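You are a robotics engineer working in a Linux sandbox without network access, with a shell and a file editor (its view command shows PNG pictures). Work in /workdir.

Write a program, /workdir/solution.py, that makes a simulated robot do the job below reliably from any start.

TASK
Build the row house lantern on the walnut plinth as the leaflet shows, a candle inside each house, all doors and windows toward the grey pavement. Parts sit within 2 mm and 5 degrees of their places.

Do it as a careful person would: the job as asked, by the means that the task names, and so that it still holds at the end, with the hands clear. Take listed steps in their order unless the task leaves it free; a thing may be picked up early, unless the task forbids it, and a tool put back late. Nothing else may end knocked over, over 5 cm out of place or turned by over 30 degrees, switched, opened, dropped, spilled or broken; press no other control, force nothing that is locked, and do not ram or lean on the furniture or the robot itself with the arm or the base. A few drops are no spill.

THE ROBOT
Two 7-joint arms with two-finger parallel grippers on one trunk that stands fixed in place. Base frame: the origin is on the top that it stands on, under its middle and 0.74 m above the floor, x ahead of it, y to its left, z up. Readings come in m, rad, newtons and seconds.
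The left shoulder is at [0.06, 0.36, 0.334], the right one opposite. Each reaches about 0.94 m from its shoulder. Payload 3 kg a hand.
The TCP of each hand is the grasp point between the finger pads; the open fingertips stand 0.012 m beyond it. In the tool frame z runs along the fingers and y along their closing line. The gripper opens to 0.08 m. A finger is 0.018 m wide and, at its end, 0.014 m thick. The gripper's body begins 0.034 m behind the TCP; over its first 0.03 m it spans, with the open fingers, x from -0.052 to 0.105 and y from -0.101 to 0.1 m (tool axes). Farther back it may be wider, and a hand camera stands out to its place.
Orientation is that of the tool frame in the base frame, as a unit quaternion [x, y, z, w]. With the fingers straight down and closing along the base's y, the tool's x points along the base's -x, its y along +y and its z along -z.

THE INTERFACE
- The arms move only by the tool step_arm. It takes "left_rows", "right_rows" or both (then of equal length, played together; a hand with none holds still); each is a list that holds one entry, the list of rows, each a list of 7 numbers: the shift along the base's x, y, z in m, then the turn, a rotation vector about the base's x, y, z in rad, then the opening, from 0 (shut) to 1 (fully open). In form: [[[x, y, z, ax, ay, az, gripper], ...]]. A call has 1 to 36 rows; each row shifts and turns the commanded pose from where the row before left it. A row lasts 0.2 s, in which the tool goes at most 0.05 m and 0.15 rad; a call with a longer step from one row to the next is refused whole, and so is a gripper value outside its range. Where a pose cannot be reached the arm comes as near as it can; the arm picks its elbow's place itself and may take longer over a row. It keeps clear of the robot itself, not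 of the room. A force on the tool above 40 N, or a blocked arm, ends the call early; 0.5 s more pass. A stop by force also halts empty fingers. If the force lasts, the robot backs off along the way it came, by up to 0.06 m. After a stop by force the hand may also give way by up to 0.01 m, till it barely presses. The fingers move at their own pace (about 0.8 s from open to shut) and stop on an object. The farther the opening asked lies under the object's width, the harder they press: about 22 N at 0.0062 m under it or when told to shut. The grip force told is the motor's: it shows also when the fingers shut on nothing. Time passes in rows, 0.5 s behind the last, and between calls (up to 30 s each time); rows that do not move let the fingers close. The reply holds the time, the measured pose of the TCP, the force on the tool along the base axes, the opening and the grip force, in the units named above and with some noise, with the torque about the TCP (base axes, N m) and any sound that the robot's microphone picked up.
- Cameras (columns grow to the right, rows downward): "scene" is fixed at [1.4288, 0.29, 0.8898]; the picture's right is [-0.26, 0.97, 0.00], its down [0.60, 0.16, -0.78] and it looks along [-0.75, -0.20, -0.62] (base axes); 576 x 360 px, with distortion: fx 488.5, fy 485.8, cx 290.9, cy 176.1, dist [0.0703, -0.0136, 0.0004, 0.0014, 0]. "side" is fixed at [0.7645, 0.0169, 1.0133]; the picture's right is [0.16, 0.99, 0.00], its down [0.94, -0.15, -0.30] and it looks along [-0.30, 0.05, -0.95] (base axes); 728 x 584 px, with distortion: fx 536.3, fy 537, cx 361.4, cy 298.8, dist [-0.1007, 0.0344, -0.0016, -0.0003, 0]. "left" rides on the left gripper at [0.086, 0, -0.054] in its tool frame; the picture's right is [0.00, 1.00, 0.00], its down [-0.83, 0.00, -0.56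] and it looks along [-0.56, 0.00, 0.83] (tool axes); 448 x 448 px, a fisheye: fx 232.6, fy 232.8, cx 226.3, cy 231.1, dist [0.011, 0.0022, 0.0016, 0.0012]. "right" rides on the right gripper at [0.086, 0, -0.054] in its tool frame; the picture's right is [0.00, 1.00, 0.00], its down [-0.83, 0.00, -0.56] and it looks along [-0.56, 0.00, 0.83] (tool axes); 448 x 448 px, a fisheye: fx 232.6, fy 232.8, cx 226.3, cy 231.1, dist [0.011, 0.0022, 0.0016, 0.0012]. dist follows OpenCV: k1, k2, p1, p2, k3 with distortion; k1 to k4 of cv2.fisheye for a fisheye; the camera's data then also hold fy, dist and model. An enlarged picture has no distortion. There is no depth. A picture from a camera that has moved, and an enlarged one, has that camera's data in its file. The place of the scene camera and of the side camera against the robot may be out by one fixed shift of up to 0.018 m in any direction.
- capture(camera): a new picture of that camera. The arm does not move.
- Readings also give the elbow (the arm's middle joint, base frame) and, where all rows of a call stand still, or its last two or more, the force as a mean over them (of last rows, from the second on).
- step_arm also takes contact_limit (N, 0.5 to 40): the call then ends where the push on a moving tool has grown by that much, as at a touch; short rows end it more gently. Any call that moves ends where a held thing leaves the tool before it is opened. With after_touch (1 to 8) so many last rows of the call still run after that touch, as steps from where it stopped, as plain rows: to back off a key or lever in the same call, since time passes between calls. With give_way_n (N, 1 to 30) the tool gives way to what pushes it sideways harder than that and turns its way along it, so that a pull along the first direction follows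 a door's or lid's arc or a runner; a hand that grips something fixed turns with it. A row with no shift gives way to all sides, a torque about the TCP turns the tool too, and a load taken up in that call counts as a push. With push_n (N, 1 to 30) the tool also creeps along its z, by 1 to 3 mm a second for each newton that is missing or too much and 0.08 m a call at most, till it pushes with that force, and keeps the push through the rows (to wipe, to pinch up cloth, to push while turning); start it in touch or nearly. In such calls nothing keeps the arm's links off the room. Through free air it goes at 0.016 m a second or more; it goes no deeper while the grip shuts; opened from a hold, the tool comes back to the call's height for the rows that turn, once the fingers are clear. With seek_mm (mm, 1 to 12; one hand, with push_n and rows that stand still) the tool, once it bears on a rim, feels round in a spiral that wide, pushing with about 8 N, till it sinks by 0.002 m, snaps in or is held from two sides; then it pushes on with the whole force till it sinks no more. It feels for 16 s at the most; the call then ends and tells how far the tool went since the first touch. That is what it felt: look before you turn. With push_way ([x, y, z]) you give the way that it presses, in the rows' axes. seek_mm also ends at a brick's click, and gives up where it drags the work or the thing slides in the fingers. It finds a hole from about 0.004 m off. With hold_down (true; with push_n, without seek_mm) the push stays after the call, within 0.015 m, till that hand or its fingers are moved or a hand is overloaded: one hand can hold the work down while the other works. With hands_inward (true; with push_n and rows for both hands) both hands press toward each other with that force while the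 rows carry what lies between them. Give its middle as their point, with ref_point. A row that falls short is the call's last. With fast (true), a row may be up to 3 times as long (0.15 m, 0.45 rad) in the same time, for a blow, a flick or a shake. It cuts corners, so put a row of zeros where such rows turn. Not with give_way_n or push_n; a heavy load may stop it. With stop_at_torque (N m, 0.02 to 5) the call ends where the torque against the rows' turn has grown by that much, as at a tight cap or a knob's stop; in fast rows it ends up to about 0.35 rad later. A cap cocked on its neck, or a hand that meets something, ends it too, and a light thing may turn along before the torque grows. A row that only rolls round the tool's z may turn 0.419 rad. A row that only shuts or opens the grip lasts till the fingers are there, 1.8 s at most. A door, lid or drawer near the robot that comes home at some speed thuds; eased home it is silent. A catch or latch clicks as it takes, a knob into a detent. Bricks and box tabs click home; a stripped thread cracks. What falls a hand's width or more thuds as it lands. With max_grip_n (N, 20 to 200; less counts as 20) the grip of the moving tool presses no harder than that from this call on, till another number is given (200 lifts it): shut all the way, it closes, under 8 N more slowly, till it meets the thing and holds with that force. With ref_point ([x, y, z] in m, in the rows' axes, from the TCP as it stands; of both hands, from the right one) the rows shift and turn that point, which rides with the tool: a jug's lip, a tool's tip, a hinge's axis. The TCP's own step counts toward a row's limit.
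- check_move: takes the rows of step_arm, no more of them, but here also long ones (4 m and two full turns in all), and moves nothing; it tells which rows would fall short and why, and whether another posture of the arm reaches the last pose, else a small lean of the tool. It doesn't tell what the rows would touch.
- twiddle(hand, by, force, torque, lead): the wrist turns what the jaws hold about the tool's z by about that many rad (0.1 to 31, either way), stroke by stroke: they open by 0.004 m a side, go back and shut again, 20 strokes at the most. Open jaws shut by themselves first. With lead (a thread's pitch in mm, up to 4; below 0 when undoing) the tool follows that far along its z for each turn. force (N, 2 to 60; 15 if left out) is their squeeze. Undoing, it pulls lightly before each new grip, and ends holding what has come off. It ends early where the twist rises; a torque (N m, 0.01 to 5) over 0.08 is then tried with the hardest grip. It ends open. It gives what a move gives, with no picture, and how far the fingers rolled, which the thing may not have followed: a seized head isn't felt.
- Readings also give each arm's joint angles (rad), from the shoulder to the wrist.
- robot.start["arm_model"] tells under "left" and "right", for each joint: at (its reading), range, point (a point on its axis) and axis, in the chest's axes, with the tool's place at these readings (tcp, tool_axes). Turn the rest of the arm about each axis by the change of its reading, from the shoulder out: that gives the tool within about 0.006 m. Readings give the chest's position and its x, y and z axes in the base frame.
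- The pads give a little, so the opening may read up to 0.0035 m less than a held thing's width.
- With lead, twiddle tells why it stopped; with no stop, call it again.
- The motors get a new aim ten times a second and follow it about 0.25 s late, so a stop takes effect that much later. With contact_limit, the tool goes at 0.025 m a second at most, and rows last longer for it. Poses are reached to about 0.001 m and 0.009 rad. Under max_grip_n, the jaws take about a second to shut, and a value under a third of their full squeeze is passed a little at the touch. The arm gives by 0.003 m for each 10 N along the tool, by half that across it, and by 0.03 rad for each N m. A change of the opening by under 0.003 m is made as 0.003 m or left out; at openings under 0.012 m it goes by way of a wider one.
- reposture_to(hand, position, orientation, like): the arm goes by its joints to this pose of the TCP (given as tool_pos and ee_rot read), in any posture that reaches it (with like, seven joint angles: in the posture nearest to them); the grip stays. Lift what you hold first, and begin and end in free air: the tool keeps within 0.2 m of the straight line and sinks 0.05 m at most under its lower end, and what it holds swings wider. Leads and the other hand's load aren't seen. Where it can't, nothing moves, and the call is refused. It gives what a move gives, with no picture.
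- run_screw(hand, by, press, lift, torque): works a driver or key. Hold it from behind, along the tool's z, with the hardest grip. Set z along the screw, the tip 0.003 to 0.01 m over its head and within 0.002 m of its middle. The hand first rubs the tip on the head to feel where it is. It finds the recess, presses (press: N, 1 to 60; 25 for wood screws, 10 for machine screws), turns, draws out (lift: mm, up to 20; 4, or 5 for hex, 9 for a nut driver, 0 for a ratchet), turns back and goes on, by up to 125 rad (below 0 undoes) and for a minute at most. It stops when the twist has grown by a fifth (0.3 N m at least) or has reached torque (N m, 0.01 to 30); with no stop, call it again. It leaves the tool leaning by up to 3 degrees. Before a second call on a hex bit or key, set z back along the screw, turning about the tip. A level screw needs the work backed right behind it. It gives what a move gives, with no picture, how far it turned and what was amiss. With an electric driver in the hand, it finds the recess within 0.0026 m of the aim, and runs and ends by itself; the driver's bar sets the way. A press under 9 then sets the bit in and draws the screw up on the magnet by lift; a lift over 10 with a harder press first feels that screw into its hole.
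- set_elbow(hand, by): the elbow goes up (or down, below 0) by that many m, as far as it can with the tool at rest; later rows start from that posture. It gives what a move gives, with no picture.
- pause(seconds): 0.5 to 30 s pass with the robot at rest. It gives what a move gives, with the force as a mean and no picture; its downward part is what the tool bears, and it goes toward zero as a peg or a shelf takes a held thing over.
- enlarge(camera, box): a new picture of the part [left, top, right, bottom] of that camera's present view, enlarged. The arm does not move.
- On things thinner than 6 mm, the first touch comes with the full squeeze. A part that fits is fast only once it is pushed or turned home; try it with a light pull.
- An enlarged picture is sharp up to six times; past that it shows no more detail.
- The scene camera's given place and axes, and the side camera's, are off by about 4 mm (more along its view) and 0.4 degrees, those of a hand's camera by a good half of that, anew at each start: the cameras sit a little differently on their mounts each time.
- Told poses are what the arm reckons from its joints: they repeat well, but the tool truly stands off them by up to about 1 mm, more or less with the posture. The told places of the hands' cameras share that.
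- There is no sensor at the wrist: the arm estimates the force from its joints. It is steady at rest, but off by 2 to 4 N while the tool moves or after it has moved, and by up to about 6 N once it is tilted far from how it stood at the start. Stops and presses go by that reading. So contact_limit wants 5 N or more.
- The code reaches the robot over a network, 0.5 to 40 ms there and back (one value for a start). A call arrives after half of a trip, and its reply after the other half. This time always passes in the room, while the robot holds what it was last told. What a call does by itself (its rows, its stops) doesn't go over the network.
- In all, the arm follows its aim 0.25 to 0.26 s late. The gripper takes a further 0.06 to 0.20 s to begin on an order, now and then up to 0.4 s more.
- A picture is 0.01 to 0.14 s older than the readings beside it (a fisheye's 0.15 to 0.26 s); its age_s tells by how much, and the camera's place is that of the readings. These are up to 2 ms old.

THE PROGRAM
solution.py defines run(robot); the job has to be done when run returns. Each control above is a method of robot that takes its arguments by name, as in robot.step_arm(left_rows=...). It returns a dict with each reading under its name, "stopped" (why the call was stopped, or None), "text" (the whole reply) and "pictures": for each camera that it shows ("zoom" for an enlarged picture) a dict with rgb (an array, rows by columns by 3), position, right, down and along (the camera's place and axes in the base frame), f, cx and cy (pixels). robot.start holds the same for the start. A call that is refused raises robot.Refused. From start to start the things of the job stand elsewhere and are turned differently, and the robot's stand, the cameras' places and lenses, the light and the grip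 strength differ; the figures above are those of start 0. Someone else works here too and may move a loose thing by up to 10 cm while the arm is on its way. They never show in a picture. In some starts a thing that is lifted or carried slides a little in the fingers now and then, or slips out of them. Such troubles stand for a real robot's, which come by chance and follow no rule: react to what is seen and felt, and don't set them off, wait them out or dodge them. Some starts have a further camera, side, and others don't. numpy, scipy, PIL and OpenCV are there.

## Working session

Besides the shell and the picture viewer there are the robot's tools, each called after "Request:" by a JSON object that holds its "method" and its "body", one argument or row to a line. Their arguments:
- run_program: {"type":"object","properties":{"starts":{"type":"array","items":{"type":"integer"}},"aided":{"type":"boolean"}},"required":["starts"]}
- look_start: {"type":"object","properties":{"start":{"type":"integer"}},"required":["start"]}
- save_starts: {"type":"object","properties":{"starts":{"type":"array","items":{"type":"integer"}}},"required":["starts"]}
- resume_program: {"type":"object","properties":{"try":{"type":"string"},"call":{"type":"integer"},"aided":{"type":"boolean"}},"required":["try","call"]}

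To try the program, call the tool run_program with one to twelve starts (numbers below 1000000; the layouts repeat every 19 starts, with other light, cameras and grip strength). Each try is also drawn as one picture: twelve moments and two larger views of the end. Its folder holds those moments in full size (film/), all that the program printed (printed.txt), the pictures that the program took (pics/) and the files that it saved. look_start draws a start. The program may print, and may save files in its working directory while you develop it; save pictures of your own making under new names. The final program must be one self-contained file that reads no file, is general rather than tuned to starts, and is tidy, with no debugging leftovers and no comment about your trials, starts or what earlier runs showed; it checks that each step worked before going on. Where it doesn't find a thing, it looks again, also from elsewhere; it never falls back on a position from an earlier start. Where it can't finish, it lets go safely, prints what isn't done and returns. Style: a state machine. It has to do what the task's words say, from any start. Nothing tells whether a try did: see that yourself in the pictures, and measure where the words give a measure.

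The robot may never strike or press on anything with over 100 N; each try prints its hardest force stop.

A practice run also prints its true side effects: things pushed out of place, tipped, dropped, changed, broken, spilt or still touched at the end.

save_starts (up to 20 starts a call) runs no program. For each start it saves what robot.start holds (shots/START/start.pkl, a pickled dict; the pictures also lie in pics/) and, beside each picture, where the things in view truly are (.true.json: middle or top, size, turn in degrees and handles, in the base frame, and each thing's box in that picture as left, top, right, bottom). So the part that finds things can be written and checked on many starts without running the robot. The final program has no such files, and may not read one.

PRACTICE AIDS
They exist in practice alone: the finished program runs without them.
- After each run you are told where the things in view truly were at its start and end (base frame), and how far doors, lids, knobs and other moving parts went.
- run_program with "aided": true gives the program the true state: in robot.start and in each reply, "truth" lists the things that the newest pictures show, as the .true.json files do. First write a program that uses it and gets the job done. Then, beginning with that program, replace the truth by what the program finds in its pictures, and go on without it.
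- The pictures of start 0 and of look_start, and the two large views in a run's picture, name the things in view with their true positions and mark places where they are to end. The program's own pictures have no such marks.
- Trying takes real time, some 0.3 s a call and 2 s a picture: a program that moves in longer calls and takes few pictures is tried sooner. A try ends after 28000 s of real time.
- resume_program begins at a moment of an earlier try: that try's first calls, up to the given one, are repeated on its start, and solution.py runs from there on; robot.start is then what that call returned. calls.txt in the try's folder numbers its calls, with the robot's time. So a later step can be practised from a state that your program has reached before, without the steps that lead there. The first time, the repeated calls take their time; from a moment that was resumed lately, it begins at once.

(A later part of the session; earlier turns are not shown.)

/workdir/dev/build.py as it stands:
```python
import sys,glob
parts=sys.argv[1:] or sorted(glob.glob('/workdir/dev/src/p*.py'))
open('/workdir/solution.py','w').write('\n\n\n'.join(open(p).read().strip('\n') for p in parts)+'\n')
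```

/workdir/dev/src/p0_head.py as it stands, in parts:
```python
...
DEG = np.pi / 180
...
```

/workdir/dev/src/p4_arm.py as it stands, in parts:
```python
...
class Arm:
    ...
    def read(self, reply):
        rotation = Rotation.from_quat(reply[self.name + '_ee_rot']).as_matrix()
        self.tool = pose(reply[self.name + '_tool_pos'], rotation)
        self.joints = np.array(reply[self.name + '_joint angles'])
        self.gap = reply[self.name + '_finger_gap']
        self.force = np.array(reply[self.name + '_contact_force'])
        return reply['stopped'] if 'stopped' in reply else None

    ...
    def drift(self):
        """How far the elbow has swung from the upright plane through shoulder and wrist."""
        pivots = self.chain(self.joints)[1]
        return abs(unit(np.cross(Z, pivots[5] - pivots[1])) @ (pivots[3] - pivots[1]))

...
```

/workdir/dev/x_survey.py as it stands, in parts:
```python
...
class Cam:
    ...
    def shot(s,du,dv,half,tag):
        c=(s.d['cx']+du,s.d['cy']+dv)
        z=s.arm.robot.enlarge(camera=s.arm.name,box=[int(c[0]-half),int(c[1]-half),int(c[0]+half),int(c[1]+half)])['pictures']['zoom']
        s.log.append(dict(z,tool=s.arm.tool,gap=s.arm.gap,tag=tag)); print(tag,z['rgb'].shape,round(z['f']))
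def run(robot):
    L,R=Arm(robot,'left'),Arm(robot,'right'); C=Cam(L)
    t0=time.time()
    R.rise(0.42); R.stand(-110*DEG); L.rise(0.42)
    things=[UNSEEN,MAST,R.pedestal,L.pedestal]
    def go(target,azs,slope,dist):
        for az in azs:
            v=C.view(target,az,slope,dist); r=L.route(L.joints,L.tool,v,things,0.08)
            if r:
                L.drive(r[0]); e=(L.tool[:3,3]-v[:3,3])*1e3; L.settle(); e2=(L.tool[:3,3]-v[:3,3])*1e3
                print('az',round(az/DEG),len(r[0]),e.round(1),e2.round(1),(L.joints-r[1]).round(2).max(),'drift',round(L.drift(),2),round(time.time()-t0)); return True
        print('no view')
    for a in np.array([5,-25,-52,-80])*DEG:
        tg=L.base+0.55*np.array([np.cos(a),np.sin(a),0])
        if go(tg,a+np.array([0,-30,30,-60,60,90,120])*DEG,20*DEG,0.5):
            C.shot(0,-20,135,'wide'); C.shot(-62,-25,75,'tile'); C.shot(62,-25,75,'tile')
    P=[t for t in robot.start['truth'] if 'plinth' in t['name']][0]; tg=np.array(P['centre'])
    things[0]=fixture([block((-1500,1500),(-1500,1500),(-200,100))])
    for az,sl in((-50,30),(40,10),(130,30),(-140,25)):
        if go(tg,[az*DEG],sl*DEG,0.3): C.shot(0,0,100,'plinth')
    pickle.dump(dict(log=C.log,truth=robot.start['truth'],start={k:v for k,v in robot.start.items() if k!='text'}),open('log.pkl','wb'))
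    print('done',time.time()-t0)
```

View /tmp/a.png

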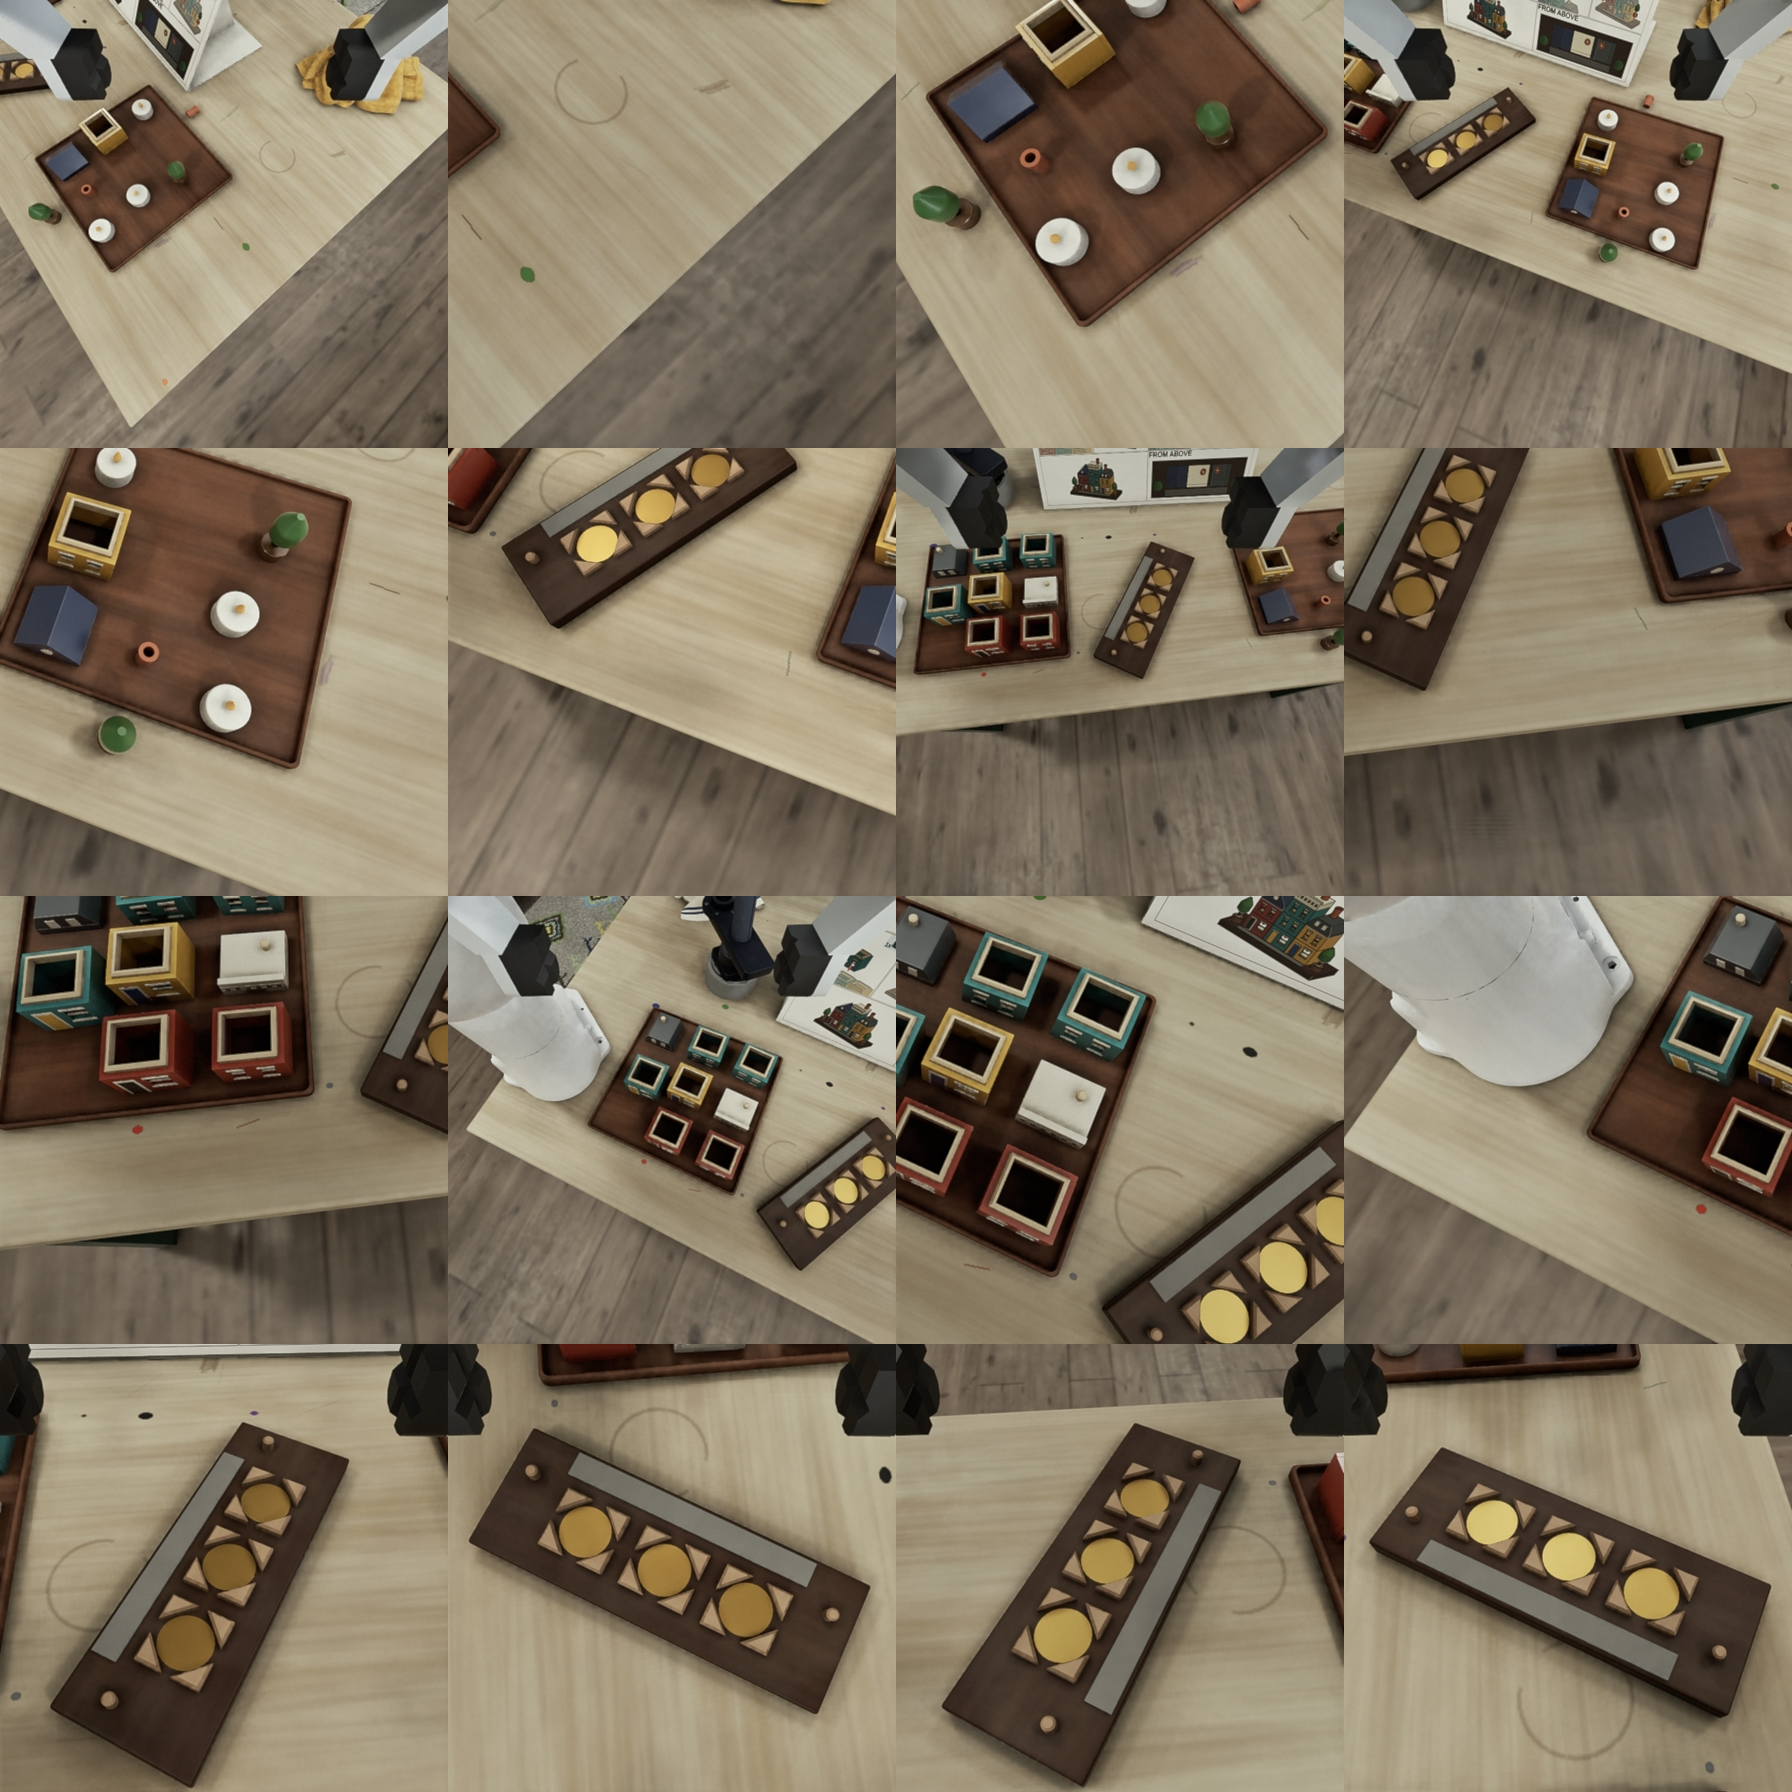

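```bash
cd /workdir/dev; python3 - <<'EOF'
s=open('x_survey.py').read()
s=s.replace("[5,-25,-52,-80]","[2,-24,-50,-76]").replace("0.55*np.array","0.48*np.array").replace("20*DEG,0.5)","22*DEG,0.5)")
s=s.replace("C.shot(0,-20,135,'wide'); C.shot(-62,-25,75,'tile'); C.shot(62,-25,75,'tile')","C.shot(0,0,148,'wide'); [C.shot(u,v,68,'tile') for u in(-58,58) for v in(-86,32)]")
s=s.replace("; print(tag,z['rgb'].shape,round(z['f']))","").replace("print('az',round(az/DEG),len(r[0]),e.round(1),e2.round(1),(L.joints-r[1]).round(2).max(),'drift',round(L.drift(),2),round(time.time()-t0)); ","")
s=s.replace("""for az,sl in((-50,30),(40,10),(130,30),(-140,25)):
        if go(tg,[az*DEG],sl*DEG,0.3): C.shot(0,0,100,'plinth')""","""for az,sl,d in((-50,40,0.3),(40,10,0.22),(130,30,0.3),(-140,30,0.2)):
        if go(tg,[az*DEG],sl*DEG,d): C.shot(0,-10,110,'plinth')""")
open('x_survey.py','w').write(s)
EOF
python3 build.py src/p[0-4]*.py x_survey.py
```

```text
(no output)
```

Request:
{"method": "run_program", "body": {
  "starts": [3,8,10,13,24],
  "aided": true
}}

```text
start 3: the program ran to its end; ended at 49 s after 44 calls; force stops 0; side effects: none; picture: runs/009_start3/film.png
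truly, at the start (base frame, m): walnut plinth middle [0.455, 0.016, 0.013], turned -31.0 degrees; battery candle middle [0.486, 0.245, 0.021], turned 43.0 degrees; red ground floor piece middle [0.24, -0.208, 0.029], turned 48.0 degrees; red upper floor piece middle [0.296, -0.147, 0.026], turned 47.0 degrees; gable roof piece middle [0.599, 0.132, 0.023], turned 46.0 degrees; battery candle middle [0.672, 0.219, 0.021], turned -153.0 degrees; teal ground floor piece middle [0.181, -0.253, 0.029], turned 130.0 degrees; teal upper floor piece middle [0.178, -0.039, 0.026], turned 45.0 degrees; teal upper floor piece middle [0.122, -0.1, 0.026], turned 50.0 degrees; flat roof piece middle [0.237, -0.093, 0.017], turned 46.0 degrees; chimney pot middle [0.511, 0.312, 0.016], turned -100.0 degrees; battery candle middle [0.526, 0.404, 0.016], turned -150.0 degrees; yellow ground floor piece middle [0.305, -0.279, 0.024], turned -63.0 degrees; yellow upper floor piece middle [0.542, 0.189, 0.026], turned 47.0 degrees; mansard roof piece middle [0.066, -0.162, 0.023], turned 47.0 degrees; chimney pot middle [0.668, 0.28, 0.016], turned 111.0 degrees
truly, at the end (base frame, m): walnut plinth middle [0.455, 0.016, 0.013], turned -31.0 degrees; battery candle middle [0.486, 0.245, 0.021], turned 43.0 degrees; red ground floor piece middle [0.24, -0.208, 0.029], turned 48.0 degrees; red upper floor piece middle [0.296, -0.147, 0.026], turned 47.0 degrees; gable roof piece middle [0.599, 0.132, 0.023], turned 46.0 degrees; battery candle middle [0.672, 0.219, 0.021], turned -153.0 degrees; teal ground floor piece middle [0.181, -0.253, 0.029], turned 130.0 degrees; teal upper floor piece middle [0.178, -0.039, 0.026], turned 45.0 degrees; teal upper floor piece middle [0.122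, -0.1, 0.026], turned 50.0 degrees; flat roof piece middle [0.237, -0.093, 0.017], turned 46.0 degrees; chimney pot middle [0.511, 0.312, 0.016], turned -100.0 degrees; battery candle middle [0.526, 0.404, 0.016], turned -150.0 degrees; yellow ground floor piece middle [0.305, -0.279, 0.024], turned -63.0 degrees; yellow upper floor piece middle [0.542, 0.189, 0.026], turned 47.0 degrees; mansard roof piece middle [0.066, -0.162, 0.023], turned 47.0 degrees; chimney pot middle [0.668, 0.28, 0.016], turned 111.0 degrees
done 44.466113567352295

start 8: the program ran to its end; ended at 49 s after 44 calls; force stops 0; side effects: none; picture: runs/009_start8/film.png
truly, at the start (base frame, m): walnut plinth middle [0.435, 0.005, 0.013], turned -128.0 degrees; battery candle middle [0.486, 0.245, 0.021], turned 43.0 degrees; red ground floor piece middle [0.247, -0.219, 0.029], turned 45.0 degrees; red upper floor piece middle [0.306, -0.161, 0.026], turned 44.0 degrees; gable roof piece middle [0.599, 0.132, 0.023], turned 46.0 degrees; battery candle middle [0.588, 0.28, 0.021], turned -95.0 degrees; teal ground floor piece middle [0.146, -0.244, 0.029], turned -26.0 degrees; teal upper floor piece middle [0.193, -0.047, 0.026], turned 42.0 degrees; teal upper floor piece middle [0.134, -0.106, 0.026], turned 47.0 degrees; flat roof piece middle [0.25, -0.104, 0.017], turned 44.0 degrees; chimney pot middle [0.572, 0.378, 0.016], turned 102.0 degrees; battery candle middle [0.658, 0.191, 0.021], turned 48.0 degrees; yellow ground floor piece middle [0.191, -0.163, 0.029], turned 45.0 degrees; yellow upper floor piece middle [0.542, 0.189, 0.026], turned 47.0 degrees; mansard roof piece middle [0.076, -0.165, 0.023], turned 45.0 degrees; chimney pot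 middle [0.747, 0.17, 0.011], turned 82.0 degrees
truly, at the end (base frame, m): walnut plinth middle [0.435, 0.005, 0.013], turned -128.0 degrees; battery candle middle [0.486, 0.245, 0.021], turned 43.0 degrees; red ground floor piece middle [0.247, -0.219, 0.029], turned 45.0 degrees; red upper floor piece middle [0.306, -0.161, 0.026], turned 44.0 degrees; gable roof piece middle [0.599, 0.132, 0.023], turned 46.0 degrees; battery candle middle [0.588, 0.28, 0.021], turned -95.0 degrees; teal ground floor piece middle [0.146, -0.244, 0.029], turned -26.0 degrees; teal upper floor piece middle [0.193, -0.047, 0.026], turned 42.0 degrees; teal upper floor piece middle [0.134, -0.106, 0.026], turned 47.0 degrees; flat roof piece middle [0.25, -0.104, 0.017], turned 44.0 degrees; chimney pot middle [0.572, 0.378, 0.016], turned 102.0 degrees; battery candle middle [0.658, 0.191, 0.021], turned 48.0 degrees; yellow ground floor piece middle [0.191, -0.163, 0.029], turned 45.0 degrees; yellow upper floor piece middle [0.542, 0.189, 0.026], turned 47.0 degrees; mansard roof piece middle [0.076, -0.165, 0.023], turned 45.0 degrees; chimney pot middle [0.747, 0.17, 0.011], turned 82.0 degrees
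done 45.020840883255005

start 10: the program ran to its end; ended at 48 s after 44 calls; force stops 0; side effects: none; picture: runs/009_start10/film.png
truly, at the start (base frame, m): walnut plinth middle [0.403, 0.019, 0.013], turned -92.0 degrees; battery candle middle [0.486, 0.245, 0.021], turned 43.0 degrees; red ground floor piece middle [0.325, -0.261, 0.024], turned 102.0 degrees; red upper floor piece middle [0.306, -0.161, 0.026], turned 44.0 degrees; gable roof piece middle [0.599, 0.132, 0.023], turned 46.0 degrees; battery candle middle [0.474, 0.521, 0.016], turned -140.0 degrees; teal ground floor piece middle [0.132, -0.221, 0.029], turned 42.0 degrees; teal upper floor piece middle [0.193, -0.047, 0.026], turned 42.0 degrees; teal upper floor piece middle [0.134, -0.106, 0.026], turned 47.0 degrees; flat roof piece middle [0.25, -0.104, 0.017], turned 44.0 degrees; chimney pot middle [0.636, 0.218, 0.016], turned -116.0 degrees; battery candle middle [0.762, 0.183, 0.016], turned 93.0 degrees; yellow ground floor piece middle [0.222, -0.197, 0.029], turned 95.0 degrees; yellow upper floor piece middle [0.542, 0.189, 0.026], turned 47.0 degrees; mansard roof piece middle [0.076, -0.165, 0.023], turned 45.0 degrees; chimney pot middle [0.508, 0.283, 0.016], turned 175.0 degrees
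truly, at the end (base frame, m): walnut plinth middle [0.403, 0.019, 0.013], turned -92.0 degrees; battery candle middle [0.486, 0.245, 0.021], turned 43.0 degrees; red ground floor piece middle [0.325, -0.261, 0.024], turned 102.0 degrees; red upper floor piece middle [0.306, -0.161, 0.026], turned 44.0 degrees; gable roof piece middle [0.599, 0.132, 0.023], turned 46.0 degrees; battery candle middle [0.474, 0.521, 0.016], turned -140.0 degrees; teal ground floor piece middle [0.132, -0.221, 0.029], turned 42.0 degrees; teal upper floor piece middle [0.193, -0.047, 0.026], turned 42.0 degrees; teal upper floor piece middle [0.134, -0.106, 0.026], turned 47.0 degrees; flat roof piece middle [0.25, -0.104, 0.017], turned 44.0 degrees; chimney pot middle [0.636, 0.218, 0.016], turned -116.0 degrees; battery candle middle [0.762, 0.183, 0.016], turned 93.0 degrees; yellow ground floor piece middle [0.222, -0.197, 0.029], turned 95.0 degrees; yellow upper floor piece middle [0.542, 0.189, 0.026], turned 47.0 degrees; mansard roof piece middle [0.076, -0.165, 0.023], turned 45.0 degrees; chimney pot middle [0.508, 0.283, 0.016], turned 175.0 degrees
done 44.66644239425659

start 13: the program ran to its end; ended at 49 s after 44 calls; force stops 0; side effects: none; picture: runs/009_start13/film.png
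truly, at the start (base frame, m): walnut plinth middle [0.388, 0.056, 0.013], turned -167.0 degrees; battery candle middle [0.486, 0.245, 0.021], turned 43.0 degrees; red ground floor piece middle [0.217, -0.247, 0.029], turned -114.0 degrees; red upper floor piece middle [0.306, -0.161, 0.026], turned 44.0 degrees; gable roof piece middle [0.599, 0.132, 0.023], turned 46.0 degrees; battery candle middle [0.702, 0.128, 0.016], turned 127.0 degrees; teal ground floor piece middle [0.132, -0.221, 0.029], turned 42.0 degrees; teal upper floor piece middle [0.193, -0.047, 0.026], turned 42.0 degrees; teal upper floor piece middle [0.134, -0.106, 0.026], turned 47.0 degrees; flat roof piece middle [0.25, -0.104, 0.017], turned 44.0 degrees; chimney pot middle [0.651, 0.16, 0.016], turned 33.0 degrees; battery candle middle [0.771, 0.201, 0.016], turned 169.0 degrees; yellow ground floor piece middle [0.191, -0.163, 0.029], turned 45.0 degrees; yellow upper floor piece middle [0.542, 0.189, 0.026], turned 47.0 degrees; mansard roof piece middle [0.076, -0.165, 0.023], turned 45.0 degrees; chimney pot middle [0.537, 0.283, 0.016], turned 39.0 degrees
truly, at the end (base frame, m): walnut plinth middle [0.388, 0.056, 0.013], turned -167.0 degrees; battery candle middle [0.486, 0.245, 0.021], turned 43.0 degrees; red ground floor piece middle [0.217, -0.247, 0.029], turned -114.0 degrees; red upper floor piece middle [0.306, -0.161, 0.026], turned 44.0 degrees; gable roof piece middle [0.599, 0.132, 0.023], turned 46.0 degrees; battery candle middle [0.702, 0.128, 0.016], turned 127.0 degrees; teal ground floor piece middle [0.132, -0.221, 0.029], turned 42.0 degrees; teal upper floor piece middle [0.193, -0.047, 0.026], turned 42.0 degrees; teal upper floor piece middle [0.134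, -0.106, 0.026], turned 47.0 degrees; flat roof piece middle [0.25, -0.104, 0.017], turned 44.0 degrees; chimney pot middle [0.651, 0.16, 0.016], turned 33.0 degrees; battery candle middle [0.771, 0.201, 0.016], turned 169.0 degrees; yellow ground floor piece middle [0.191, -0.163, 0.029], turned 45.0 degrees; yellow upper floor piece middle [0.542, 0.189, 0.026], turned 47.0 degrees; mansard roof piece middle [0.076, -0.165, 0.023], turned 45.0 degrees; chimney pot middle [0.537, 0.283, 0.016], turned 39.0 degrees
done 44.57911825180054

start 24: the program ran to its end; ended at 49 s after 44 calls; force stops 0; side effects: none; picture: runs/009_start24/film.png
truly, at the start (base frame, m): walnut plinth middle [0.436, -0.001, 0.013], turned -66.0 degrees; battery candle middle [0.486, 0.245, 0.021], turned 43.0 degrees; red ground floor piece middle [0.252, -0.206, 0.029], turned 49.0 degrees; red upper floor piece middle [0.307, -0.143, 0.026], turned 48.0 degrees; gable roof piece middle [0.599, 0.132, 0.023], turned 46.0 degrees; battery candle middle [0.571, 0.266, 0.021], turned -129.0 degrees; teal ground floor piece middle [0.137, -0.215, 0.029], turned 46.0 degrees; teal upper floor piece middle [0.187, -0.038, 0.026], turned 46.0 degrees; teal upper floor piece middle [0.132, -0.1, 0.026], turned 51.0 degrees; flat roof piece middle [0.247, -0.091, 0.017], turned 47.0 degrees; chimney pot middle [0.506, 0.286, 0.016], turned -75.0 degrees; battery candle middle [0.77, 0.205, 0.016], turned -39.0 degrees; yellow ground floor piece middle [0.283, -0.281, 0.024], turned 49.0 degrees; yellow upper floor piece middle [0.542, 0.189, 0.026], turned 47.0 degrees; mansard roof piece middle [0.077, -0.162, 0.023], turned 49.0 degrees; chimney pot middle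 [0.553, 0.389, 0.011], turned 45.0 degrees
truly, at the end (base frame, m): walnut plinth middle [0.436, -0.001, 0.013], turned -66.0 degrees; battery candle middle [0.486, 0.245, 0.021], turned 43.0 degrees; red ground floor piece middle [0.252, -0.206, 0.029], turned 49.0 degrees; red upper floor piece middle [0.307, -0.143, 0.026], turned 48.0 degrees; gable roof piece middle [0.599, 0.132, 0.023], turned 46.0 degrees; battery candle middle [0.571, 0.266, 0.021], turned -129.0 degrees; teal ground floor piece middle [0.137, -0.215, 0.029], turned 46.0 degrees; teal upper floor piece middle [0.187, -0.038, 0.026], turned 46.0 degrees; teal upper floor piece middle [0.132, -0.1, 0.026], turned 51.0 degrees; flat roof piece middle [0.247, -0.091, 0.017], turned 47.0 degrees; chimney pot middle [0.506, 0.286, 0.016], turned -75.0 degrees; battery candle middle [0.77, 0.205, 0.016], turned -39.0 degrees; yellow ground floor piece middle [0.283, -0.281, 0.024], turned 49.0 degrees; yellow upper floor piece middle [0.542, 0.189, 0.026], turned 47.0 degrees; chimney pot middle [0.553, 0.389, 0.011], turned 45.0 degrees; model tree middle [0.69, 0.112, 0.032], turned 21.0 degrees
done 45.17929029464722
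```

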